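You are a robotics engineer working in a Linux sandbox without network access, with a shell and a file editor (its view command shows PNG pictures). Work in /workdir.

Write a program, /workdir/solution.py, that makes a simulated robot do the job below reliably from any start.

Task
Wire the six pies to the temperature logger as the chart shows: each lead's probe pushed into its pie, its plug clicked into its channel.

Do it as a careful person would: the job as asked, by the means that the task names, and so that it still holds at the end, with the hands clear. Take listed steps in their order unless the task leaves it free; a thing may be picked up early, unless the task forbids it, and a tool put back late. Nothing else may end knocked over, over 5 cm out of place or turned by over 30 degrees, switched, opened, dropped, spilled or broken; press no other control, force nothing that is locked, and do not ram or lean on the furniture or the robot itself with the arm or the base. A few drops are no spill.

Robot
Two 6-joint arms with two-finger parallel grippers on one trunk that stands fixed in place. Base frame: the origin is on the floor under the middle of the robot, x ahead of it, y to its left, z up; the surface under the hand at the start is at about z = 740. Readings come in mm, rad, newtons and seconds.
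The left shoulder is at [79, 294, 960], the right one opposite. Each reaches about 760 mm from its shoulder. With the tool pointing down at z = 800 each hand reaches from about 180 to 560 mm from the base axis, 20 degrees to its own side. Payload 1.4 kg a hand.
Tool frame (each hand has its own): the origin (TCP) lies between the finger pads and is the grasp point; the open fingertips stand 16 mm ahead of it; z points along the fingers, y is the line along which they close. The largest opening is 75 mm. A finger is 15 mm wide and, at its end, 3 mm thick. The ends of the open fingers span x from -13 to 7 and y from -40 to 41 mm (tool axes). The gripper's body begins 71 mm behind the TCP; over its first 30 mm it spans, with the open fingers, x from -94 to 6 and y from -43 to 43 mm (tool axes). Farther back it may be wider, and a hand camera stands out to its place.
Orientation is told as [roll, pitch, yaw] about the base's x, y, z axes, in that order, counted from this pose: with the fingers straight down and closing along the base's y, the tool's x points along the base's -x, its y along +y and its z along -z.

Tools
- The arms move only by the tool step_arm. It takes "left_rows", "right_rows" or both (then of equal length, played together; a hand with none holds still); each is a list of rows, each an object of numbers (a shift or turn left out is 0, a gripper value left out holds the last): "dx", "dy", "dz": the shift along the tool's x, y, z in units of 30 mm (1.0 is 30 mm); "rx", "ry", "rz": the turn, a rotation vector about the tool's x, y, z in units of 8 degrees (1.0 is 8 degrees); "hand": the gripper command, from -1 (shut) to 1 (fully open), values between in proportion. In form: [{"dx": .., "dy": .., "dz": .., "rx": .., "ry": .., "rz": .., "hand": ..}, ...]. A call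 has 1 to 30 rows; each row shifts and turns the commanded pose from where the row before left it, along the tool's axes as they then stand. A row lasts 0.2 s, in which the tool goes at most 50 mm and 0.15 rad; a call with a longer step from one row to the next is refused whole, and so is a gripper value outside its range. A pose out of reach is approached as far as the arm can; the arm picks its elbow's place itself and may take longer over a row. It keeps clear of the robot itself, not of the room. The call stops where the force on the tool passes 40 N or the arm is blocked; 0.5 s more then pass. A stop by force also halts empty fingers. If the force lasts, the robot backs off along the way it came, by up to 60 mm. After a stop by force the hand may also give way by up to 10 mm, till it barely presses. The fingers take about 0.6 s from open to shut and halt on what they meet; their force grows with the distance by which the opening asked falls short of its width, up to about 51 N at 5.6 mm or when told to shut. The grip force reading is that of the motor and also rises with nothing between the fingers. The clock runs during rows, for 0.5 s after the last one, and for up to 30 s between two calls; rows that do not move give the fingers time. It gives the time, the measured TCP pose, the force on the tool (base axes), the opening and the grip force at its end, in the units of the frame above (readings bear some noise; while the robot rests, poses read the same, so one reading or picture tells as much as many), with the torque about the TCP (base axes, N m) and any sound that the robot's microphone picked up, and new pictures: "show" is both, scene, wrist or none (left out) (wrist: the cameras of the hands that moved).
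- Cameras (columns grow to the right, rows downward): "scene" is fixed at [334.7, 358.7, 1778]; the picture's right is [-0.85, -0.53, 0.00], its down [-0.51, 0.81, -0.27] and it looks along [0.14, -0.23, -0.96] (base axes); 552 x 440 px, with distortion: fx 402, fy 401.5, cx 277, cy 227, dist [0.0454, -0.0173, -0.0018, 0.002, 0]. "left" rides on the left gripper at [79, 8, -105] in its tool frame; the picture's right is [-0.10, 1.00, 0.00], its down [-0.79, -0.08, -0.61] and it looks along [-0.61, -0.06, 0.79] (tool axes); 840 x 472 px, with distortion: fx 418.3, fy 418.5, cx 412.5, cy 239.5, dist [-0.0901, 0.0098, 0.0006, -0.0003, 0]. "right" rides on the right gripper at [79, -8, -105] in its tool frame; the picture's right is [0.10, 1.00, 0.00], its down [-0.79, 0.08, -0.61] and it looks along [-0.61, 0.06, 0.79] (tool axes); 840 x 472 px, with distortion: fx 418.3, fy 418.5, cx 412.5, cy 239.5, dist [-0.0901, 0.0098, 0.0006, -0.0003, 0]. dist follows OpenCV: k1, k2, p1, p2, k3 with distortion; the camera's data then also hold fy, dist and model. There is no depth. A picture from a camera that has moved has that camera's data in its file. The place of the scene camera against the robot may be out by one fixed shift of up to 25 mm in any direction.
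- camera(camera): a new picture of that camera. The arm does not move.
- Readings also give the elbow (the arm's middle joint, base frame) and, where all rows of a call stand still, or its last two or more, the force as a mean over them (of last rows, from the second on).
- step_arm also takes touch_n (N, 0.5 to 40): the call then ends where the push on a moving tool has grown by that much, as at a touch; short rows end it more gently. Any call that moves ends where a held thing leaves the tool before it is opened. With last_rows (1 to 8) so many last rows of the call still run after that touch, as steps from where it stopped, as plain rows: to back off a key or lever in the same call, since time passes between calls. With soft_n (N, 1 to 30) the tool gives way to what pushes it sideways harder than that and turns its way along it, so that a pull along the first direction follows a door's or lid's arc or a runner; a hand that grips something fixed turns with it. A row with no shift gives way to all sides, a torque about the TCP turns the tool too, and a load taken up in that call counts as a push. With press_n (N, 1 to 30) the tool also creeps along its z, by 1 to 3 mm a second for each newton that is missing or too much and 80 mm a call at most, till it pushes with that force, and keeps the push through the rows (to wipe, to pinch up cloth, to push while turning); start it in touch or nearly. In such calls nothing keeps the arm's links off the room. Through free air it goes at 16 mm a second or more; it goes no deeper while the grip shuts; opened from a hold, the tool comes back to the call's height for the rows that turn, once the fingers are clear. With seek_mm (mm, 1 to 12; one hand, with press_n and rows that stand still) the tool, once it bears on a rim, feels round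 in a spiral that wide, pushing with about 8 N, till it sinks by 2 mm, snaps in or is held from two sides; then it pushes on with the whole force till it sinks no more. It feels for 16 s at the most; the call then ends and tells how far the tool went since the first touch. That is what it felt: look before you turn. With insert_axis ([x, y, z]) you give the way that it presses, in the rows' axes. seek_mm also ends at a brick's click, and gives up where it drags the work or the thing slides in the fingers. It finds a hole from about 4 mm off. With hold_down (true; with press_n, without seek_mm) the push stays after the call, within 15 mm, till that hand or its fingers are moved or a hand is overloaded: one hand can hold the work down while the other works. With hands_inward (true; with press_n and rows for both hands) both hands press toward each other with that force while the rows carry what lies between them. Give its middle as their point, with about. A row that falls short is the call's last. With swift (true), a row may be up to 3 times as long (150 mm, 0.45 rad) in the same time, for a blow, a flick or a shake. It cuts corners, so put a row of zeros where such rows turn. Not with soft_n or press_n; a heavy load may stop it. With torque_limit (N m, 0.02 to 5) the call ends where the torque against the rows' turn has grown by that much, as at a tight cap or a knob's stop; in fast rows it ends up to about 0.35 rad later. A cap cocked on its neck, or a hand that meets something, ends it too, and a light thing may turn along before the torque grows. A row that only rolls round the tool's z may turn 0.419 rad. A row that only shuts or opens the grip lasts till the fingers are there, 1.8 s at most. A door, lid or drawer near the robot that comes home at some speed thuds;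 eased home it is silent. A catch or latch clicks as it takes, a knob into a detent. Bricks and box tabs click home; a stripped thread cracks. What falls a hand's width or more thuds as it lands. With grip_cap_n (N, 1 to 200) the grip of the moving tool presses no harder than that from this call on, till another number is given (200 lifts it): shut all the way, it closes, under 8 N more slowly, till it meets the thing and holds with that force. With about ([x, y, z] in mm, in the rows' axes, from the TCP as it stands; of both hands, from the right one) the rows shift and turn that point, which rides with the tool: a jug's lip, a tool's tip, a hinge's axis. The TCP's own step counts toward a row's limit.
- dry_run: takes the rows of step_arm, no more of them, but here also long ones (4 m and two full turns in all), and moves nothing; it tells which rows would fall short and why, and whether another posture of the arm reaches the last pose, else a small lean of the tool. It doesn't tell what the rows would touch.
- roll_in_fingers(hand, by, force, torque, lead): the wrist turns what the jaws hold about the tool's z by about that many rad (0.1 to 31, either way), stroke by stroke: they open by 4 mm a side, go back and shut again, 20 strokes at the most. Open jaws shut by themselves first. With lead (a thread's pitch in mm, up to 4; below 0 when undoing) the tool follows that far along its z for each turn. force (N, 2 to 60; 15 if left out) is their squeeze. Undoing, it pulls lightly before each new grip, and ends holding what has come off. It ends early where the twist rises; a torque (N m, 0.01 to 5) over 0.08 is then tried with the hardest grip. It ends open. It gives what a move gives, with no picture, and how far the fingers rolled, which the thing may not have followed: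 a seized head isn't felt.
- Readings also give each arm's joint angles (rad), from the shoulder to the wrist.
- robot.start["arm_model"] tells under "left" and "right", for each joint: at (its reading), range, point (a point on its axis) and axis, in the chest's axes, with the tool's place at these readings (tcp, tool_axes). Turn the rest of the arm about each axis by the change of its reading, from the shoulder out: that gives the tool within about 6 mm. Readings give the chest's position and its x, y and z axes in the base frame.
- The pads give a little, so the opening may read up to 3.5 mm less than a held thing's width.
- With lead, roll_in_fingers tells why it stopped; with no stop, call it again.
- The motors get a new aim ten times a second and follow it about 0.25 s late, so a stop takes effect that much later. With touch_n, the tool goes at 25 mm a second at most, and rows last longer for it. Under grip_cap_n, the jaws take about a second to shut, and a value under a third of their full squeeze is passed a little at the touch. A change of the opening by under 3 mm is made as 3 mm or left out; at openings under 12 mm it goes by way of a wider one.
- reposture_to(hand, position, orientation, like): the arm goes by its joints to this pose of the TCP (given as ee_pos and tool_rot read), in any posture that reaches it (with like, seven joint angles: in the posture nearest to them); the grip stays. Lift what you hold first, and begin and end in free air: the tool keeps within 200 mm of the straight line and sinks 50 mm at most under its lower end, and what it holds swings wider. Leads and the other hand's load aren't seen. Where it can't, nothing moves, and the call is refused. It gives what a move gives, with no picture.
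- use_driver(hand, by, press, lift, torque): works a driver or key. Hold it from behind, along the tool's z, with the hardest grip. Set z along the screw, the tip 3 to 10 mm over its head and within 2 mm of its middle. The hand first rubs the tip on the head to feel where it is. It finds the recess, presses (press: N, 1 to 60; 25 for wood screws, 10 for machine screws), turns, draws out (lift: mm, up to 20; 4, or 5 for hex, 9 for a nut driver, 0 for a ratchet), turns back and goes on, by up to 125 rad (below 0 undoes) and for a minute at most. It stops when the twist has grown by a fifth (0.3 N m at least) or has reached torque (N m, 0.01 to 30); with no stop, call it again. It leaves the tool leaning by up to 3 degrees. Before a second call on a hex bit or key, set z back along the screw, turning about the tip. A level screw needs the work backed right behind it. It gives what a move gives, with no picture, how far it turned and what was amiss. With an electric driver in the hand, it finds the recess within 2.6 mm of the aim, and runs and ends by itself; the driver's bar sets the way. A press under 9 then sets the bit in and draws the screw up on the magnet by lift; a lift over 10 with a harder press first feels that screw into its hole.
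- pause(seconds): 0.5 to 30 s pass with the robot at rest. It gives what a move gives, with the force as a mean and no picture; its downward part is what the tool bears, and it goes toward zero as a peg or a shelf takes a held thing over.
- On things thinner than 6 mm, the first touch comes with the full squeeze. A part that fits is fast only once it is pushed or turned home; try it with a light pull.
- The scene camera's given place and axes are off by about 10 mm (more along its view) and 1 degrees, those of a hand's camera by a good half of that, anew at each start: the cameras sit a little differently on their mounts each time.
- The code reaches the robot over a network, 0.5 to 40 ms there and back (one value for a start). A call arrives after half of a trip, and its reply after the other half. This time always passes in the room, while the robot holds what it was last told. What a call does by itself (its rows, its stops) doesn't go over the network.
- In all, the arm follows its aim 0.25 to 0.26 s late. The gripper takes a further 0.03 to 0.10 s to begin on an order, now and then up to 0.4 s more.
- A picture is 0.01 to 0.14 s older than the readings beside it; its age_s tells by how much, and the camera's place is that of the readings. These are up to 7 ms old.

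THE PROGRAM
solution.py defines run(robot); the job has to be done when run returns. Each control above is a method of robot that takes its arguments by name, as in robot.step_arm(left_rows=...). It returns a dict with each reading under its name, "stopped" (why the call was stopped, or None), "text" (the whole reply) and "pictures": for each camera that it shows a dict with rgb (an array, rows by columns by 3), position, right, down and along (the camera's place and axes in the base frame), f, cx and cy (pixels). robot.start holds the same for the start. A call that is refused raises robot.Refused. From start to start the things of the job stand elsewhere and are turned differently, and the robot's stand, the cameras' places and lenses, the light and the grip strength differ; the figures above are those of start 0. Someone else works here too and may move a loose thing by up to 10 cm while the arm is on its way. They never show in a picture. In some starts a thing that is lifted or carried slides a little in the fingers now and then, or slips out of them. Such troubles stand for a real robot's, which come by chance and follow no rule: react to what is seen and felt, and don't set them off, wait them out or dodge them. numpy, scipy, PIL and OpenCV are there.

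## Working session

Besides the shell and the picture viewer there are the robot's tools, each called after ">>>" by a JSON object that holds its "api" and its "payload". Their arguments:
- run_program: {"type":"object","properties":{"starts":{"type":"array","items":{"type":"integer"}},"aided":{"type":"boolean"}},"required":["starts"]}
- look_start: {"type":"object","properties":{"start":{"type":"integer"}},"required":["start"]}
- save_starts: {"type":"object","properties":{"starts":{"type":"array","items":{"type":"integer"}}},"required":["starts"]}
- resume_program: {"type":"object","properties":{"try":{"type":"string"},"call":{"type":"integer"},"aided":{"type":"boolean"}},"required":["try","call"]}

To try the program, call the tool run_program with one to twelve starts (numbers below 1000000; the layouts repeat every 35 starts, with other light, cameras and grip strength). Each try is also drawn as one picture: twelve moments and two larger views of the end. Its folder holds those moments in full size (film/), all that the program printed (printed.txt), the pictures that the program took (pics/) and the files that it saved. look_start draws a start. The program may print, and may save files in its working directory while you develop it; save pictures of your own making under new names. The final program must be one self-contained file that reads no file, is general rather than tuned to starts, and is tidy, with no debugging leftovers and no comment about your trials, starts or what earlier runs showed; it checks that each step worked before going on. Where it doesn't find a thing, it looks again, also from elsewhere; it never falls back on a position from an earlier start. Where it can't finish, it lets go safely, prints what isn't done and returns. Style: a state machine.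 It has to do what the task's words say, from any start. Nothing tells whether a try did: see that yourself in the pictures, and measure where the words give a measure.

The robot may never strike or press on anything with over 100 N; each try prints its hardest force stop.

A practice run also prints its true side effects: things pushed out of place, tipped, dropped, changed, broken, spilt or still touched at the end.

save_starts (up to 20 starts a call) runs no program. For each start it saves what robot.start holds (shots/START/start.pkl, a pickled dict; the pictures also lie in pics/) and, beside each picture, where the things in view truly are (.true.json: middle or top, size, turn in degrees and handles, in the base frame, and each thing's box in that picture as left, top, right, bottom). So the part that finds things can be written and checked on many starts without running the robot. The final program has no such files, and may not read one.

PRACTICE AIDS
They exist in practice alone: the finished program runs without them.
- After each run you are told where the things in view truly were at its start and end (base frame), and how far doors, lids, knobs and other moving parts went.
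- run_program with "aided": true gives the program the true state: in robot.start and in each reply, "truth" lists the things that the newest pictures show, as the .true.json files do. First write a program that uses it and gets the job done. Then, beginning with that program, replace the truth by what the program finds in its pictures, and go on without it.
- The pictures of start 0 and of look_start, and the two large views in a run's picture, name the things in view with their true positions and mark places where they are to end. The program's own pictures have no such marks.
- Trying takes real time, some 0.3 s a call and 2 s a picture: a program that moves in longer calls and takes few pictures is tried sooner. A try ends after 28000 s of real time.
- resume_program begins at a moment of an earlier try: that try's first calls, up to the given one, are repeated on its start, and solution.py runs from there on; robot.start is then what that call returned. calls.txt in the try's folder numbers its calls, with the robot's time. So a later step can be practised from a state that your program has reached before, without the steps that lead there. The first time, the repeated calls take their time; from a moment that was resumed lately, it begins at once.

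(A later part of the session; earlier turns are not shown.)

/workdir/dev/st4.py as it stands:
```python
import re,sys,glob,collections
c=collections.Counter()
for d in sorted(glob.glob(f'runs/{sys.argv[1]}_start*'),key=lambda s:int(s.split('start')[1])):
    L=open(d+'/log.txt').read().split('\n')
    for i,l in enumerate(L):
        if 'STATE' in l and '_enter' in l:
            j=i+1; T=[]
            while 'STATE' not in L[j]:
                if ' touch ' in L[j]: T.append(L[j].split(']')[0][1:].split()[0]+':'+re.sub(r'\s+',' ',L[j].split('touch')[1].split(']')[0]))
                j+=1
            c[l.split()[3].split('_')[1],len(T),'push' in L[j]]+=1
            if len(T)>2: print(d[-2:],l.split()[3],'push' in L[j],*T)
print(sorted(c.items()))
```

```bash
cd /workdir; python3 dev/st4.py 027; python3 dev/st2.py 027; grep -H TROUBLE runs/027_*/log.txt
```

```text
35 black_probe_enter False 101: [ 5.1 -1.1 3.7 112: [ 5. -2.5 0.2 131: [1.4 0.2 3.4 142: [ 0.2 -0.6 -1.  157: [-1.3 0.6 -3.  172: [0.7 1.1 0.4 187: [ 2.7 -1.9 0.2
35 purple_plug_enter False 589: [ 2.6 -0.6 1.9 600: [ 0.2 0.3 -0.4 614: [0.2 2. 0.4 625: [ 2.4 -1.5 -0.1 636: [ 2.2 -0.2 -0.7 651: [ 2. -0.6 0.9 665: [ 1.8 -1.7 0.5
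35 purple_plug_enter False 750: [ 1.8 -0.3 1.7 761: [0.6 1. 1.5 772: [1.4 0.1 0.7 787: [ 2.1 0.1 -0.4 802: [ 0.7 0.6 -2.  817: [1.9 0.4 2.8 828: [ 1.5 -1.1 0.7
41 black_plug_enter True 176: [0.4 1.4 0.2 191: [0.1 3.8 2.7 202: [-0. 0.7 0.4
45 red_plug_enter False 979: [ 2.1 -0.8 -0.2 990: [ 0. -2.2 -1.1 1000: [ 1.4 -0.4 -0.3 1011: [-0.2 0.4 -1.8 1025: [0.5 0.8 0.3 1035: [ 1.8 -0.6 0.3 1045: [ 0.4 0. -0.8
46 blue_plug_enter True 700: [ 0.2 -1.1 -1.7 715: [ 1.2 -1. 0.5 725: [-1.1 0. -1.7
46 red_plug_enter True 855: [ 1.8 -0. 0.2 866: [ 0.3 -0.1 0.3 876: [ 0.6 0. -1.9
47 black_plug_enter True 176: [4.1 1.5 0.9 186: [1.8 1.5 1.6 197: [ 3.2 2.3 -0.2
47 blue_plug_enter False 882: [ 3.4 -0.3 2.2 893: [ 2.6 -0.4 -0.  907: [ 1.4 -2.2 1.1 918: [2.2 0.2 0.7 928: [ 3.5 -0.1 0.  943: [2.4 0.2 2.7 953: [ 3.7 -1. 0.4
48 white_plug_enter True 451: [2.5 5.7 2.5 461: [ 0.4 3. -0.6 476: [2.5 1.8 1.8 487: [0.6 0.4 0.4 498: [-0.3 -1.1 -2.7
50 blue_probe_enter True 649: [ 1.1 -0.5 -0.1 668: [ 2.5 -1.7 3.5 678: [ 0.1 -1.2 -0.7
51 black_plug_enter True 172: [0.6 1.8 0.2 182: [-0. 0.8 0.2 193: [-0. 2.5 -0.5
51 white_plug_enter False 932: [-0.8 0.2 -2.5 946: [ 0.6 0.2 -2.5 960: [-0.7 0.8 -3.  974: [-0. 0.3 -3.1 988: [ 0.5 0.3 -2.  1003: [-0.6 1.3 -2.8 1018: [-1.3 0.6 -2.8
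61 blue_plug_enter True 431: [ 1.8 -0.8 -1.  445: [ 1.8 -1.3 2.  456: [ 1.7 -0.1 -0.3
61 red_probe_enter True 523: [ 2.6 -1.9 0.2 533: [ 1.5 -1.2 -1.  543: [ 1.5 -0.9 -1.7
62 blue_probe_enter True 373: [ 2.5 -1.9 1.6 383: [ 1.4 0.3 -0.8 394: [ 1.5 -0.1 -2. 
69 white_plug_enter True 300: [-0.3 1.1 -0.4 314: [1.1 2. 0.6 324: [-1. 1. -0.7
69 blue_probe_enter True 675: [0.2 0.4 1.7 685: [-0. 0.6 -1.  695: [ 1.8 -2.1 -1.5
69 blue_plug_enter False 766: [ 0.7 -0.7 -1.8 780: [ 1.4 -1.3 -0.9 790: [ 2.4 1.5 -1.2 804: [ 1.5 -1.9 0.1 818: [ 0.8 -2. -1.1 832: [ 1. -2.1 -0.7 846: [ 1.8 -1. 0.3
69 blue_plug_enter False 922: [ 1.6 -1.5 0.2 932: [ 1.3 -0.6 -0.1 943: [ 0.6 -0.1 -0.4 953: [ 0.2 0.8 -1.3 967: [0.6 0.3 0.7 978: [ 0.5 -1.6 -0.7 989: [ 0.7 -4. -0.1
[(('plug', 1, True), 47), (('plug', 2, True), 12), (('plug', 3, True), 7), (('plug', 5, True), 1), (('plug', 7, False), 7), (('probe', 1, True), 61), (('probe', 2, True), 6), (('probe', 3, True), 4), (('probe', 7, False), 1)]
35 purple_probe OK max 16 d32 [ -1.  -2. -20.] [-3. -0. 18.] end [ 0. -0. -1.] jump [ 0. -0. -1.] ['857.0'] 930
41 black_plug OK max 24 d17 [ 4.  1. -6.] [-16. -15.  10.] end [-1. -1. -0.] jump [-4. -3. -6.] ['807.0'] 217
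41 purple_probe OK max 20 d37 [ -1.  -2. -24.] [-1. -2. 21.] end [-2. -0. -1.] jump [ 0. -0.  2.] ['858.0'] 519
41 blue_probe OK max 20 d33 [ -3.   1. -16.] [-2.  0. 23.] end [-1.  0.  1.] jump [-0. -0.  0.] ['802.0'] 744
45 green_plug FAIL max 32 d14 [5. 0. 2.] [-1. -1.  0.] end [-3.  1.  1.] jump [0. 0. 0.] ['748.0'] 626
45 blue_plug OK max 32 d28 [ -8.   1. -18.] [-7.  3. 37.] end [1. 2. 0.] jump [ 0.  0. -0.] ['810.0'] 861
runs/027_start35/log.txt:[193 173] TROUBLE the tip does not find its hole
runs/027_start35/log.txt:[317 300] TROUBLE the logger is not where it was
runs/027_start35/log.txt:[671 628] TROUBLE the tip does not find its hole
runs/027_start35/log.txt:[838 783] TROUBLE the tip does not find its hole
runs/027_start35/log.txt:[979 921] TROUBLE the right arm has not followed its commands
runs/027_start41/log.txt:[305 279] TROUBLE a pose is out of the left arm's reach
runs/027_start41/log.txt:[767 702] TROUBLE the blue plug is not found
runs/027_start41/log.txt:[797 730] TROUBLE the blue plug is not found
runs/027_start41/log.txt:[962 879] TROUBLE the blue plug is not found
runs/027_start41/log.txt:[992 907] TROUBLE the blue plug is not found
runs/027_start45/log.txt:[168 150] TROUBLE the hand has no room over the hole
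runs/027_start45/log.txt:[626 557] TROUBLE the green plug does not snap in
runs/027_start45/log.txt:[1055 928] TROUBLE the tip does not find its hole
runs/027_start47/log.txt:[240 218] TROUBLE the black plug does not snap in
runs/027_start47/log.txt:[963 871] TROUBLE the tip does not find its hole
runs/027_start48/log.txt:[269 252] TROUBLE the white probe does not snap in
runs/027_start48/log.txt:[392 372] TROUBLE the held white plug is not seen from the side
runs/027_start48/log.txt:[742 682] TROUBLE the green plug does not snap in
runs/027_start48/log.txt:[868 791] TROUBLE the green plug does not snap in
runs/027_start51/log.txt:[413 368] TROUBLE the green probe does not snap in
runs/027_start51/log.txt:[1028 918] TROUBLE the tip does not find its hole
runs/027_start62/log.txt:[437 394] TROUBLE the blue probe does not snap in
runs/027_start69/log.txt:[852 787] TROUBLE the tip does not find its hole
runs/027_start69/log.txt:[995 926] TROUBLE the tip does not find its holeTraceback (most recent call last):
  File "/workdir/dev/st2.py", line 18, in <module>
    jump=pos(n+1)-pos(n) if ok else np.zeros(3)
         ~~~~~~~~^~~~~~~
ValueError: operands could not be broadcast together with shapes (3,) (2,) 
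```

```bash
cd /workdir; sed -n '/^\[7[5-9][0-9] /,/^\[85[0-3] /p' runs/027_start69/log.txt | grep -v nudge | cut -c1-200 | head -70; ls runs/027_start69/dbg | awk -F_ '$1>=755 && $1<=860' | tr '\n' ' '
```

```text
[750 696] watch [0.9 1.1 5. ] swing 29.3 q0.64 seen1.00 w11.2
[750 696] aim 31 lead 18.6 lever 4.9 slid [-0.3  1.2  0.2] [-1.2  2.4 -0.9] 4.5
[753 698] watch [2.3 1.4 3.8] swing 35.8 q0.69 seen1.00 w10.7
[754 702] STATE blue_plug_hover cpu38
[754 702] stance [-7.7  0. ] merit 0.90
[757 705] in hand [-1.  -0.5 10.1] swing 38.0 skew -0.5 farther 3.7 q0.77 seen0.78 w10.7 needle 0.00
[757 705] holes 10 {}
[759 707] stance [-7.7  0. ] merit 0.90
[762 709] in hand [-1.6 -0.5 10.8] swing 40.0 skew -0.7 farther 3.7 q0.69 seen0.79 w10.7 needle 0.00
[762 709] holes 10 {}
[762 709] STATE blue_plug_enter cpu38
[764 710] in hand [-1.7 -0.5 10.9] swing 40.3 skew -0.5 farther 2.9 q0.68 seen0.79 w10.7 needle nan
[764 710] holes 10 {}
[766 712] touch [ 0.7 -0.7 -1.8] [0.3 0.1 0.5]
[768 715] stir 3.2 [-0.1 -0.5 -1.5] [ 1.2 -1.5  5.1]
[770 716] sink 5.0 [-1.3 -0.5 -1.8] [-2.3  0.3 10.3]
[772 717] sink 4.9 [-0.1 -0.3  0. ] [-1.9  0.3 12.9]
[774 720] stir 3.5 [-0.3  0.2 -1.6] [-1.1 -1.   6.6]
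[778 722] in hand [-1.1 -0.5 11. ] swing 40.8 skew -0.7 farther 0.7 q0.59 seen0.78 w10.7 needle nan
[778 722] holes 10 {}
[780 724] touch [ 1.4 -1.3 -0.9] [-1.6  0.1  2.5]
[782 726] stir 1.9 [ 0.  -1.4 -0.8] [ 0.7 -1.1  5.9]
[784 729] stir 1.9 [ 0.3 -0.9 -0.9] [-1.3  1.   4.3]
[788 731] in hand [ 0.2 -0.5 10.7] swing 41.1 skew -1.1 farther -2.6 q0.57 seen0.76 w10.7 needle nan
[788 731] holes 10 {}
[790 733] touch [ 2.4  1.5 -1.2] [-4.8  2.6  3.2]
[792 736] stir 2.0 [ 0.1 -0.3 -0.8] [ 1.8 -1.   6.3]
[794 737] sink 3.9 [-0.1  0.5 -1.9] [-1.2  1.2 11.7]
[796 738] sink 4.0 [-0.2 -0.4 -0.1] [-2.2  0.3 10.8]
[798 740] stir 2.2 [ 0.1 -0.3 -1. ] [-3.   0.5  3.9]
[802 743] in hand [ 0.5 -0.5 10.4] swing 41.2 skew -1.0 farther -0.3 q0.57 seen0.77 w10.7 needle nan
[802 743] holes 10 {}
[804 745] touch [ 1.5 -1.9  0.1] [ 0.3 -1.2  1.2]
[806 748] stir 2.1 [ 0.2 -1.6 -1.7] [-4.5  1.8  5.5]
[808 749] sink 3.5 [-0.7 -0.5 -1.5] [-1.  -0.7 14. ]
[810 750] sink 3.2 [-0.1 -0.2  0.1] [ 0.5  0.8 10.4]
[812 752] stir 1.0 [ 0.1 -1.8 -1. ] [ 2.8 -3.1  3.3]
[816 755] in hand [ 1.5 -0.5 10.4] swing 41.8 skew -0.4 farther -0.8 q0.61 seen0.79 w10.7 needle nan
[816 755] holes 10 {}
[818 757] touch [ 0.8 -2.  -1.1] [1.1 0.2 0.4]
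[820 759] stir 2.5 [ 0.5 -0.3 -1.5] [ 1.2 -1.7  7.4]
[822 760] sink 4.1 [-0.7 -0.3 -1.6] [-0.9 -0.3 12. ]
[824 762] sink 4.3 [-0.3 -0.5 -0.2] [-1.   0.4 11.1]
[826 764] stir 2.1 [ 1.3 -0.9 -1.1] [ 3.7 -2.9  4. ]
[830 767] in hand [ 2.  -0.4 10. ] swing 41.9 skew -0.1 farther -1.7 q0.54 seen0.79 w10.7 needle nan
[830 767] holes 10 {}
[832 769] touch [ 1.  -2.1 -0.7] [0.  0.1 0.6]
[834 771] stir 2.1 [ 0.9 -0.2 -1.5] [-2.9  1.6  6.5]
[836 772] sink 3.5 [-1.4 -0.7 -1.4] [ 0.2 -0.9  9.6]
[838 774] sink 3.7 [ 0.  -0.3 -0.2] [-1.2  0.4 13.1]
[840 776] stir 2.1 [ 0.3 -0.6 -1.5] [-0.1 -0.8  4.6]
[844 779] in hand [ 1.7 -0.5  9.4] swing 42.1 skew -0.9 farther -1.1 q0.59 seen0.77 w10.7 needle nan
[844 779] holes 10 {}
[846 781] touch [ 1.8 -1.   0.3] [-0.7  0.6  0.4]
[848 783] stir 1.5 [ 0.7 -1.4 -1.4] [-0.9 -0.9  6.3]
[850 786] stir 0.9 [ 1.1  0.  -0.9] [ 4.5 -2.7  4.4]
0757_hand.png 0762_hand.png 0764_aim.png 0764_hand.png 0775_miss.png 0778_aim.png 0778_hand.png 0785_miss.png 0788_aim.png 0788_hand.png 0799_miss.png 0802_aim.png 0802_hand.png 0813_miss.png 0816_aim.png 0816_hand.png 0827_miss.png 0830_aim.png 0830_hand.png 0841_miss.png 0844_aim.png 0844_hand.png 0851_miss.png 0853_trouble.png 
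```

```bash
cd /workdir; cat dev/mont.py; cat dev/harness.py
```

```text
import sys,cv2,numpy as np
# mont.py out cols scale files...
out,cols,sc=sys.argv[1],int(sys.argv[2]),float(sys.argv[3])
ims=[]
for f in sys.argv[4:]:
    crop=None
    if '@' in f: f,c=f.split('@'); crop=list(map(int,c.split(',')))
    im=cv2.imread(f)
    if crop: im=im[crop[1]:crop[3],crop[0]:crop[2]]
    im=cv2.resize(im,None,fx=sc,fy=sc,interpolation=cv2.INTER_AREA if sc<1 else cv2.INTER_CUBIC)
    cv2.putText(im,f.split('/')[-1][:-4],(4,14),0,.5,(0,255,255),1)
    ims.append(im)
H=max(i.shape[0] for i in ims);W=max(i.shape[1] for i in ims)
ims=[cv2.copyMakeBorder(i,0,H-i.shape[0],0,W-i.shape[1],0) for i in ims]
while len(ims)%cols: ims.append(np.zeros_like(ims[0]))
cv2.imwrite(out,np.vstack([np.hstack(ims[i:i+cols]) for i in range(0,len(ims),cols)]))
# development only: logging proxy + checkpoints
import pickle, time, glob, os, json
import numpy as np
np.set_printoptions(precision=1,suppress=True,linewidth=200)
class Proxy:
    def __init__(s,robot):
        s.__dict__['r']=robot; s.start=robot.start; s.Refused=robot.Refused; s.n=0; s.t=robot.start['t']; s.last=robot.start; s.truth={}; s.npic=0
        s.note(robot.start)
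    def note(s,o):
        for t in o.get('truth',[]): s.truth[t['name']]=t
    def __getstate__(s): return dict(n=s.n,t=s.t,truth=s.truth,npic=s.npic)
    def __setstate__(s,d): s.__dict__.update(d)
    def __getattr__(s,name):
        if name.startswith('_') or name=='r': raise AttributeError(name)
        def f(**k):
            o=getattr(s.r,name)(**k); s.n+=1; s.note(o)
            if 't' in o: s.t=o['t']; s.last=o
            with open('trace.txt','a') as fh:
                extra=[l for l in o['text'].split('\n') if not l.startswith(('left','right','chest','t:'))]
                kk={a:(len(b) if a.endswith('rows') else b) for a,b in k.items()}
                hs=[h for h in('left','right') if h+'_rows' in k and h+'_ee_pos' in o]
                print(s.n,s.t,name,kk,*[f"{o[h+'_ee_pos']} F{o[h+'_force']} w{o[h+'_width']} g{o[h+'_gripper_force']}" for h in hs],*extra if name!='camera' else [],file=fh)
            return o
        return f
ROBOT=None
def log(*a):
    with open('log.txt','a') as fh: print(f'[{ROBOT.n} {ROBOT.t:.0f}]',*a,file=fh)
def wrap(robot):
    global ROBOT; ROBOT=Proxy(robot); return ROBOT
def save(obj,tag):
    os.makedirs('ck',exist_ok=True)
    for a in getattr(obj,'rig',obj).arms:
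        for v in a.sightings: v.rgb=np.zeros((1,1,3),np.uint8)
    pickle.dump(obj,open(f'ck/{ROBOT.n}_{tag}.pkl','wb')); log('checkpoint',tag)
def load(path,robot):
    global ROBOT
    obj=pickle.load(open(glob.glob('/workdir/runs/'+path)[0],'rb'))
    p=obj.robot if hasattr(obj,'robot') else obj.rig.robot
    p.__dict__['r']=robot; p.start=robot.start; p.Refused=robot.Refused; p.last=robot.start; ROBOT=p
    return obj
def draw(view,ends,name=None,crop=None,sc=2,pts=()):
    import cv2, core
    im=(255*(view.rgb[...,::-1]/255.)**.7).astype(np.uint8)
    im=cv2.resize(im,None,fx=sc,fy=sc,interpolation=cv2.INTER_CUBIC)
    P=lambda p:tuple(np.round((view.project(p)+.5)*sc*8-4).astype(int).tolist())
    for e,col in zip(ends,[(0,255,255),(255,0,255),(255,255,0),(0,0,255)]*3):
        L=core.BODY_LENGTH[e.kind]
        for s,t in [(0,5.5),(0,-5.5),(-L,5.5),(-L,-5.5),(-L/2,5.5),(-L/2,-5.5),(0,0),(core.PIN_LENGTH[e.kind],0)]:
            cv2.circle(im,P(e.strip(view,np.array(float(s)),np.array(float(t)))),12,col,-1,cv2.LINE_AA,3)
    for p in pts: cv2.circle(im,P(p),12,(0,255,0),-1,cv2.LINE_AA,3)
    if crop:
        c=(view.project(ends[0].front if len(ends) else pts[0])*sc).astype(int); h=crop*sc
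        im=cv2.copyMakeBorder(im,h,h,h,h,0); c=np.clip(c,0,np.array(view.rgb.shape[1::-1])*sc); im=im[c[1]:c[1]+2*h,c[0]:c[0]+2*h]
    if name: os.makedirs('dbg',exist_ok=True); cv2.imwrite(f'dbg/{ROBOT.n:04d}_{name}.png',im)
    return im

def seen(view):
    import copy
    v=copy.copy(view); del v.rgb; v.arm=view.arm.name; v.mount=view.arm.camera_mount; v.n=ROBOT.n; v.tag=TAG
    v.truth=ROBOT.last.get('truth'); v.tin,v.logger=view.arm.rig.tin,view.arm.rig.logger
    with open('views.pkl','ab') as fh: pickle.dump(v,fh)
TAG=''
def truth_end(colour,kind):
    t=ROBOT.truth.get(f'{colour} {kind}')
    return t and (t['centre'],t.get('yaw',0)+90,t.get('tilt'))

def record(name,item):
    with open(name+'.pkl','ab') as fh: pickle.dump((ROBOT.n,item),fh)
def records(path):
    with open(path,'rb') as fh:
        while True:
            try: yield pickle.load(fh)
            except EOFError: return
STOP=None
def state(job):
    global TAG
    t=job.task; TAG=f"{t.colour}_{t.kind}_{job.state}" if t and job.state!='choose' else job.state
    tr=t and ROBOT.truth.get(f'{t.colour} {t.kind}')
    log('STATE',TAG,f'cpu{time.process_time():.0f}',*((tr['centre'],tr.get('tilt')) if tr and job.state in('choose','approach','recover') else ()))
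    if job.state!='survey':
        os.makedirs('ck',exist_ok=True); pickle.dump(job,open(f'ck/{ROBOT.n}_{TAG}.pkl','wb'))
    if STOP and STOP(job): job.state='finish'
```

```bash
cd /workdir; R=runs/027_start; python3 dev/mont.py o.png 4 1 ${R}69/dbg/{0764_aim,0775_miss,0813_miss,0851_miss}.png $(ls ${R}35/dbg/*_{aim,miss}.png | awk -F/ '{n=substr($4,1,4)+0} n>=585 && n<=625' | head -4) $(ls ${R}45/dbg/*_{aim,miss}.png | awk -F/ '{n=substr($4,1,4)+0} n>=975 && n<=1012'| sort | head -4)  $(ls ${R}47/dbg/*_{aim,miss}.png | awk -F/ '{n=substr($4,1,4)+0} n>=878 && n<=920' | sort| head -4)
```

```text
(no output)
```

View /workdir/o.png

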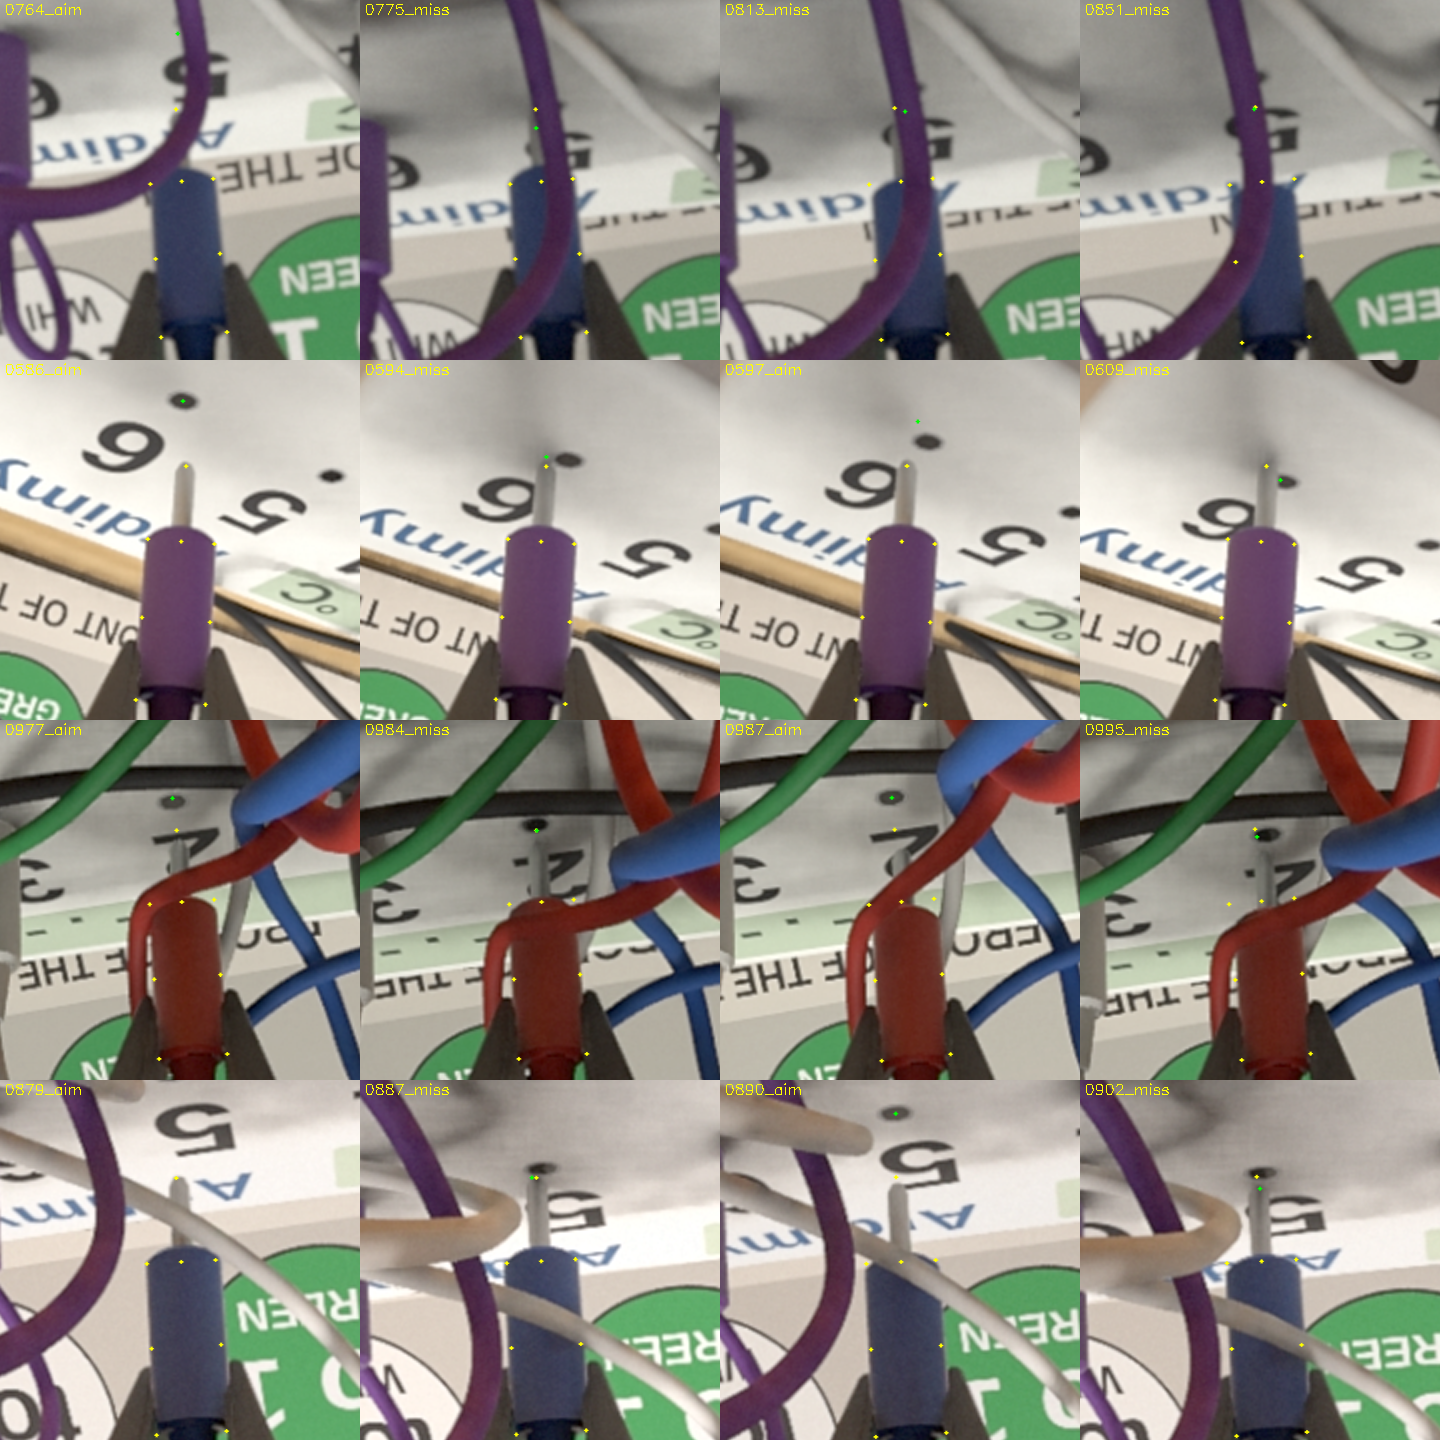

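```bash
cd /workdir; cat dev/p4_survey.py
```

```text
# ---------------------------------------------------------------- survey

def home_pose(arm):
    return np.array([270.0, arm.side * 350, 950]), leaning(0, 0)


def go_home(rig, *arms):
    rig.drive({arm: arm.path([home_pose(arm)]) for arm in arms or rig.arms})
    for arm in arms or rig.arms:
        if not arm.in_step:
            arm.get_in_step()


def nearest_in_reach(arm, p, R, toward):
    """The first pose with some room to the joints' limits on the way from (p, R) to another pose."""
    share = np.linspace(0, 1, 11)[:, None]
    ps, Rs = p + share * (toward[0] - p), R @ rot(share * rotvec(R.T @ toward[1]))
    good = arm.room(ps, Rs) > .04
    k = np.argmax(good) if good.any() else -1
    return ps[k], Rs[k]


def viewpoint(arm, target, distance, yaw, tilt, ahead=0.0):
    """A pose near the one whose camera sees target from this far, some degrees above its fingertips."""
    R = leaning(yaw, tilt)
    camera = arm.mount[0]
    sight = about_y(ahead) @ unit(FINGERTIP * [1, 0, 1] - camera)
    p = target - R @ (camera + distance * sight)
    radial = heading(target - arm.base)
    easy = arm.base * [1, 1, 0] + about_z(radial) @ [340, 0, min(p[2], 930)]
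    return nearest_in_reach(arm, p, R, (easy, leaning(radial, max(tilt, 15))))


def measure_hands(rig):
    """Find where each camera sits by its fingertips, seen against the table at several openings."""
    for shift, opening in ((0, 75), (25, 45), (50, 75), (-25, 45), (75, 60), (-50, 75), (100, 45)):
        arms = [arm for arm in rig.arms if len(arm.fingertips) < 6]
        if not arms:
            return
        poses = {arm: (home_pose(arm)[0] + [abs(shift) + 30, arm.side * shift, -30], leaning(0, 0)) for arm in arms}
        rig.drive({arm: arm.path([pose]) for arm, pose in poses.items()}, opening)
        for arm in arms:
            arm.measure_fingertips(arm.look())
    if min(len(arm.fingertips) for arm in rig.arms) < 3:
        raise Trouble("the fingertips are not seen")


def holes_from_here(arm, kind, middle, half, adjust=lambda view: None):
    """Places of the holes seen with the fingers open and shut, which hide different parts of the picture."""
    z = PIE_Z if kind == "pie" else SOCKET_Z
    found = []
    for opening in (0, FULL_OPENING) if arm.width < 30 else (FULL_OPENING, 0):
        if abs(arm.width - opening) > 5:
            arm.stay(opening=opening)
        view = arm.look()
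        adjust(view)
        pixels = find_holes(view, kind, middle, half)
        for point in view.on_plane(pixels, z) if len(pixels) else []:
            if all(norm(point - other) > 4 for other in found):
                found.append(point)
        yield np.reshape(found, (-1, 3))


def pattern_pose(model, found, middle, reach, tolerance):
    """(x, y, yaw) of a pattern of six holes if all of them are among those found."""
    pairs = match_pattern(model + np.r_[middle[:2], 0], found, reach, .45, tolerance)
    if len(pairs) < 6:
        return None
    points = found[[pairs[k] for k in range(6)]]
    centre = points.mean(0)
    factor = np.vdot(model @ [1, 1j, 0], (points - centre) @ [1, 1j, 0]) / np.sum(model ** 2)
    return np.r_[centre[:2], np.degrees(np.angle(factor))] if abs(abs(factor) - 1) < .17 else None


def find_tin(rig):
    for x, y in ((340, 30), (270, 30), (410, 30), (340, 120), (340, -60), (420, 120), (260, -60)):
        arm = rig.left if y > 0 else rig.right
        if abs(rig.other(arm).pose[0][1]) < 280:
            go_home(rig, rig.other(arm))
        arm.move(viewpoint(arm, np.array([x, y, PIE_Z]), 320, 0, 0, ahead=3))
        for found in holes_from_here(arm, "pie", (350, 30), (220, 300)):
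            rig.tin = pattern_pose(PIE_GRID, found, (350, 30), 300, 10)
            if rig.tin is not None:
                return arm
    raise Trouble("the tin is not found")


def find_logger(rig, arm):
    rig.logger = rig.tin + [150, 0, 0]
    guess = np.r_[rig.logger[:2], PIE_Z]

    def adjust(view):
        pixels = find_holes(view, "pie", rig.tin, (130, 160))
        if len(pixels) >= 4:
            pairs = match_pattern(rig.holes[:6], view.on_plane(pixels, PIE_Z), 38, .15, 7)
            if len(pairs) >= 4:
                rig.fit_view(view, rig.holes[list(pairs)], pixels[list(pairs.values())])

    for dy, yaw, distance, ahead in ((0, -10, 290, -5), (30, -25, 270, 0), (-30, 0, 260, 4), (0, -35, 240, 6)):
        arm.move(viewpoint(arm, guess + [0, dy, 0], distance, arm.side * yaw, 0, ahead))
        for found in holes_from_here(arm, "socket", guess, (100, 200), adjust):
            pose = pattern_pose(SOCKET_ROW, found, guess, 130, 3.5)
            if pose is not None:
                rig.logger = pose
                return
    raise Trouble("the logger is not found")


def calibrate_arm(rig, arm):
    """Look at tin and logger from postures like those of the work."""
    tin, logger = np.r_[rig.tin[:2], PIE_Z], np.r_[rig.logger[:2], SOCKET_Z]
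    between = (2 * tin + logger) / 3
    radial = heading(between - arm.base)
    s = arm.side
    looks = [(between, 300, -s * 10, 0, 3), (between, 270, radial, 10, 5), (tin, 270, -s * 5, -12, 6),
             (tin, 260, radial - s * 40, 5, 8), (between + [0, s * 130, 0], 290, s * 10, 0, 0),
             (between, 270, -s * 85, 15, 8), (between, 280, radial - s * 25, 45, 16), (tin, 230, radial, 35, 10),
             (logger, 220, radial + s * 10, 35, 5), (between, 290, s * 15, 30, 12)]
    for number, look in enumerate(looks):
        arm.move(viewpoint(arm, *look), opening=0)
        view = arm.look()
        if len(rig.identify_holes(view, *((60, .18) if len(arm.sightings) < 2 else (25, .1)))) >= 4:
            arm.sightings.append(view)
            rig.calibrate()
    if len(arm.sightings) < 5:
        raise Trouble("the %s camera does not see enough of the holes" % arm.name)


class Top:
    """The top of the tin or of the logger, with the look by which it is found again if it is moved."""

    STEP = 1.5
    #           kind, first hole, pattern, height, outline, how far a hole may be from where it is expected
    SHAPES = {"tin": ("pie", 0, PIE_GRID, PIE_Z, (-96, 81, -128, 128), 11.0),
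              "logger": ("socket", 6, SOCKET_ROW, SOCKET_Z, (-34, 62, -127, 127), 10.0)}

    def __init__(self, rig, name, views):
        self.rig, self.name = rig, name
        self.kind, self.first, self.pattern, self.z, self.outline, self.tolerance = self.SHAPES[name]
        detail, weight = np.moveaxis([self.patch(view, self.detail(view), self.pose, 0) for view in views], 1, 0)
        self.look = np.float32(detail.sum(0) / (weight.sum(0) + .5))

    @property
    def pose(self):
        return getattr(self.rig, self.name)

    def detail(self, view):
        """The picture's brightness or, for the tin, warmth; and where the hand leaves it in view."""
        red, green, blue = cv2.split(np.log(view.rgb + np.float32(15)))
        return np.dstack([green if self.name == "logger" else red - blue, 1 - silhouette(view, own_hand(view))])

    def patch(self, view, detail, pose, margin):
        """The contrasts on the top as it would be at a pose, and their weights."""
        x0, x1, y0, y1 = self.outline + margin * np.array([-1, 1, -1, 1])
        values, seen = view.sample(placed(plane_grid(x0, x1, y0, y1, 0, self.STEP), pose, self.z), detail)
        level, weight = values[..., 0], values[..., 1] * seen
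        blur = lambda sigma: cv2.GaussianBlur(level * weight, (0, 0), sigma) / (cv2.GaussianBlur(weight, (0, 0), sigma) + 1e-3)
        return np.tanh(3 * (blur(1) - blur(7 if self.name == "logger" else 22))) * weight, weight

    def match(self, view, reach=114):
        """The pose at which the view shows the top best, and by how much that beats its present pose."""
        detail, turns, scores = self.detail(view), np.arange(-24, 25, 3), []
        overlap = lambda a, b: cv2.matchTemplate(a, b, cv2.TM_CCORR)
        for degrees in turns:
            new, weight = self.patch(view, detail, self.pose + [0, 0, degrees], reach)
            energy = overlap(new ** 2, np.ones_like(self.look)) * (overlap(weight, self.look ** 2) + .3 * np.sum(self.look ** 2))
            scores.append(overlap(new, self.look) / np.sqrt(np.maximum(energy, 1)))
        scores, middle = np.array(scores), int(reach / self.STEP)
        k, i, j = np.unravel_index(scores.argmax(), scores.shape)
        pose = self.pose + [0, 0, turns[k]]
        pose[:2] = placed(np.array([i - middle, j - middle, 0]) * self.STEP, pose, 0)[:2]
        here = scores[len(turns) // 2, middle - 1:middle + 2, middle - 1:middle + 2].max()
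        H.log("match", self.name, pose - self.pose, f"{scores.max():.2f} here {here:.2f}")  # dev
        return pose, scores.max(), scores.max() - here

    def holes_seen(self, view, pose, taken=False):
        """{index in the pattern: place} of the free holes, or the taken ones, that show near their places at a pose."""
        pixels = find_holes(view, self.kind, pose, (100, 130))
        if not len(pixels):
            return {}
        sought = [k for k in range(6) if (self.first + k in self.rig.standing) == taken]
        offsets = view.on_plane(pixels, self.z) - placed(self.pattern, pose, self.z)[sought, None]
        nearest = {k: row[norm(row).argmin()] for k, row in zip(sought, offsets) if norm(row).min() < self.tolerance}
        return {k: placed(self.pattern[k], pose, self.z) + offset for k, offset in nearest.items()}

    def fitted(self, pose, seen):
        """The pose, corrected by holes that were seen."""
        indices, places = list(seen), np.reshape(list(seen.values()), (-1, 3))
        misfit = lambda x: np.r_[(placed(self.pattern[indices], pose + x, self.z) - places).ravel() / .5, x / [6, 6, 1.5]]
        return pose + least_squares(misfit, np.zeros(3), loss="soft_l1").x

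    def track(self, view):
        """Take note if the view shows that the top has been moved; whether it shows the top at all."""
        pose, seen = self.pose, self.holes_seen(view, self.pose)
        if len(seen) < (2 if self.name == "logger" else 4):
            found, score, gain = self.match(view)
            if score > .42 and gain > .12:
                pose, seen = found, self.holes_seen(view, found)
            elif not seen and score - gain < .3:
                return False
        pose = self.fitted(pose, seen)
        if norm(placed(self.pattern, pose, 0) - placed(self.pattern, self.pose, 0)).max() > 8:
            H.log("MOVED", self.name, pose - self.pose, list(seen))  # dev
            setattr(self.rig, self.name, pose)
        return True

    def sight(self, view, index):
        """Where a hole is by this view's reckoning, even if only its neighbours show; None if they do not."""
        seen, k = self.holes_seen(view, self.pose), index - self.first
        holes = placed(self.pattern, self.pose, self.z)
        H.log("holes", index, {self.first + j: (place - holes[j])[:2].round(1).tolist() for j, place in seen.items()})  # dev
        while k in seen or len(seen) > 1:
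            fitted, points, pixels = copy.copy(view), holes[list(seen)], view.project(list(seen.values()))
            if self.rig.fit_view(fitted, points, pixels, (2.5, .7)) < 1.5:
                return view.pos + view.R @ ((holes[k] - fitted.pos) @ fitted.R)
            del seen[max(seen, key=lambda j: norm(seen[j] - holes[j]))]
        return None


def look_over(rig):
    """Look at tin and logger from above, to find them again if they have been moved; the taken holes that are empty."""
    arm, empty = rig.left if rig.tin[1] > 0 else rig.right, set()
    for top in rig.tops:
        arm.move(viewpoint(arm, np.r_[top.pose[:2], top.z], 320, -10 * arm.side, 0, ahead=8), opening=0)
        view = arm.look()
        top.track(view)
        seen = top.holes_seen(view, top.pose, taken=True)
        empty |= {top.first + k for k, place in seen.items() if norm(place - rig.holes[top.first + k]) < 4}
        H.draw(view, [], "over", sc=1)  # dev
    go_home(rig, arm)
    H.log("empty", empty)  # dev
    return empty


def survey(rig):
    go_home(rig)
    measure_hands(rig)
    first = find_tin(rig)
    find_logger(rig, first)
    for arm in (first, rig.other(first)):
        calibrate_arm(rig, arm)
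        go_home(rig, arm)
    views = rig.left.sightings + rig.right.sightings
    rig.tops = Top(rig, "tin", views), Top(rig, "logger", views)
    for arm in rig.arms:
        arm.sightings = []
```

```bash
cd /workdir; grep -E "MOVED|match|TROUBLE|STATE.*(choose|release)" runs/027_start45/log.txt | cut -c1-150; ls runs/027_start45/dbg | grep -E "over|trouble|left"; ls runs/027_start45 runs/027_start45/film
```

```text
[67 59] STATE choose cpu6
[129 112] STATE black_probe_release cpu9
[134 117] STATE choose cpu9 [430.0, 134.0, 798.0] 0
[168 150] TROUBLE the hand has no room over the hole
[192 177] STATE choose cpu12 [389.0, -70.0, 749.0] 74
[250 230] STATE black_plug_release cpu15
[255 236] STATE choose cpu15 [531.0, 218.0, 807.0] 0
[325 298] STATE white_probe_release cpu19
[330 303] STATE choose cpu19 [346.0, 55.0, 798.0] 0
[382 352] STATE white_plug_release cpu22
[387 358] STATE choose cpu22 [533.0, 146.0, 807.0] 1
[445 408] STATE purple_plug_release cpu26
[450 413] STATE choose cpu26
[506 462] STATE purple_probe_release cpu28
[511 467] STATE choose cpu28
[553 506] match logger [1.5 1.5 0. ] 0.56 here 0.56
[626 557] TROUBLE the green plug does not snap in
[632 562] STATE green_plug_release cpu31
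[637 568] STATE choose cpu31 [453.0, 281.0, 748.0] 79
[673 603] match tin [-1.4  1.6  0. ] 0.72 here 0.72
[731 642] STATE green_probe_release cpu35
[736 647] STATE choose cpu35 [348.0, 137.0, 798.0] 1
[799 702] STATE blue_probe_release cpu37
[804 707] STATE choose cpu37 [433.0, 216.0, 798.0] 1
[861 757] STATE blue_plug_release cpu40
[866 762] STATE choose cpu40 [533.0, 111.0, 810.0] 2
[932 818] STATE red_probe_release cpu43
[937 824] STATE choose cpu43 [351.0, 219.0, 798.0] 0
[1055 928] TROUBLE the tip does not find its hole
[1080 956] match tin [-1.4  1.6  0. ] 0.71 here 0.71
[1082 958] match logger [ 1.5 -1.5  0. ] 0.48 here 0.48
[1083 960] STATE choose cpu48 [355.0, 388.0, 746.0] 90
[1124 998] match logger [-0.   1.5  0. ] 0.44 here 0.44
[1162 1027] STATE red_plug_release cpu51
[1167 1033] STATE choose cpu51 [532.0, 182.0, 807.0] 0
[1170 1036] match tin [-1.4  3.1  0. ] 0.73 here 0.72
[1172 1038] match logger [-1.5 -1.5  0. ] 0.45 here 0.45
0133_left.png
0169_trouble.png
0189_over.png
0191_over.png
0254_left.png
0329_left.png
0386_left.png
0449_left.png
0510_left.png
0627_trouble.png
0636_left.png
0735_left.png
0803_left.png
0865_left.png
0936_left.png
1056_trouble.png
1080_over.png
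1082_over.png
1166_left.png
1170_over.png
1172_over.png
runs/027_start45:
calls.txt
ck
dbg
film
film.png
log.txt
pics
printed.txt
solution.py
trace.txt
views.pkl

runs/027_start45/film:
00_0s.png
01_35s.png
02_83s.png
03_119s.png
04_169s.png
05_236s.png
06_363s.png
07_502s.png
08_619s.png
09_724s.png
10_894s.png
11_1040s.png
```

```bash
cd /workdir; R=runs/027_start45; python3 dev/mont.py o.png 2 0.95 $R/dbg/{1056_trouble,1172_over,0627_trouble,0636_left,0865_left,1166_left}.png; cat $R/printed.txt | tail -40 | cut -c1-220; sed -n '/^\[59[0-9] /,/^\[63[0-9] /p' $R/log.txt | grep -v nudge | cut -c1-160
```

```text
hover: the hand has no room over the hole
push: the green plug does not snap in
enter: the tip does not find its hole
not done: the green plug
[590 533] press 0 depth 14.5 [3.1 0.  1.1] [-0.8  0.3  5.2] None False
[594 536] press 12 depth 17.2 [-2.3 -1.2 -2.8] [-1.1  1.  16. ] None False
[596 537] press 16 depth 18.7 [-4.3  0.  -4.3] [-1.8  0.2 20.1] None False
[598 538] press 20 depth 21.9 [-6.8  0.1 -7.5] [-2.3  0.9 24. ] None False
[600 539] press 24 depth 25.8 [ -8.3   0.3 -11.5] [-1.4  0.  27. ] None False
[602 540] press 28 depth 26.9 [ -8.7   0.4 -12.7] [-3.6  1.3 33.3] None False
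[604 541] RESYNC left stopped in row 3 (left hand): the force on the tool passed its limit at 42 N (the readings are from after the stop); the commanded pose is
[604 541] press 32 depth 13.8 [ 3.9 -0.3  1.2] [-2.7  0.6  1.1] stopped in row 3 (left hand): the force on the tool passed its limit at 42 N (the readings are f
[606 542] press 4 depth 14.8 [ 0.9  0.1 -0.7] [-0.7  0.5  4.9] None False
[607 543] press 0 depth 13.9 [1.4 0.3 0.3] [-0.1 -0.3  4.6] None False
[611 547] press 12 depth 16.7 [-2.8 -0.6 -2.7] [-0.4  0.5 15.6] None False
[613 548] press 16 depth 18.8 [-4.3  0.  -4.7] [-2.4 -0.4 20.4] None False
[615 549] press 20 depth 25.1 [ -8.3  -0.4 -10.9] [-3.3  0.9 23.6] None False
[617 550] press 24 depth 26.3 [ -8.4   0.  -12.2] [-4.3  0.6 31.7] None False
[619 552] press 28 depth 27.2 [ -9.   -0.7 -13.2] [-5.3  1.1 34.2] None False
[621 553] RESYNC left stopped in row 3 (left hand): the force on the tool passed its limit at 42 N (the readings are from after the stop); the commanded pose is
[621 553] press 32 depth 12.5 [ 5.7 -0.8  2.2] [-1.8  0.3  1.7] stopped in row 3 (left hand): the force on the tool passed its limit at 42 N (the readings are f
[623 554] press 4 depth 15.0 [ 0.8  0.2 -1. ] [0.8 1.  5.2] None False
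[624 555] press 0 depth 13.9 [1.1 0.  0.1] [-2.9  0.8  1.2] None False
[626 557] TROUBLE the green plug does not snap in
[626 557] STATE green_plug_recover cpu31 [518.0, 257.0, 807.0] 3
```

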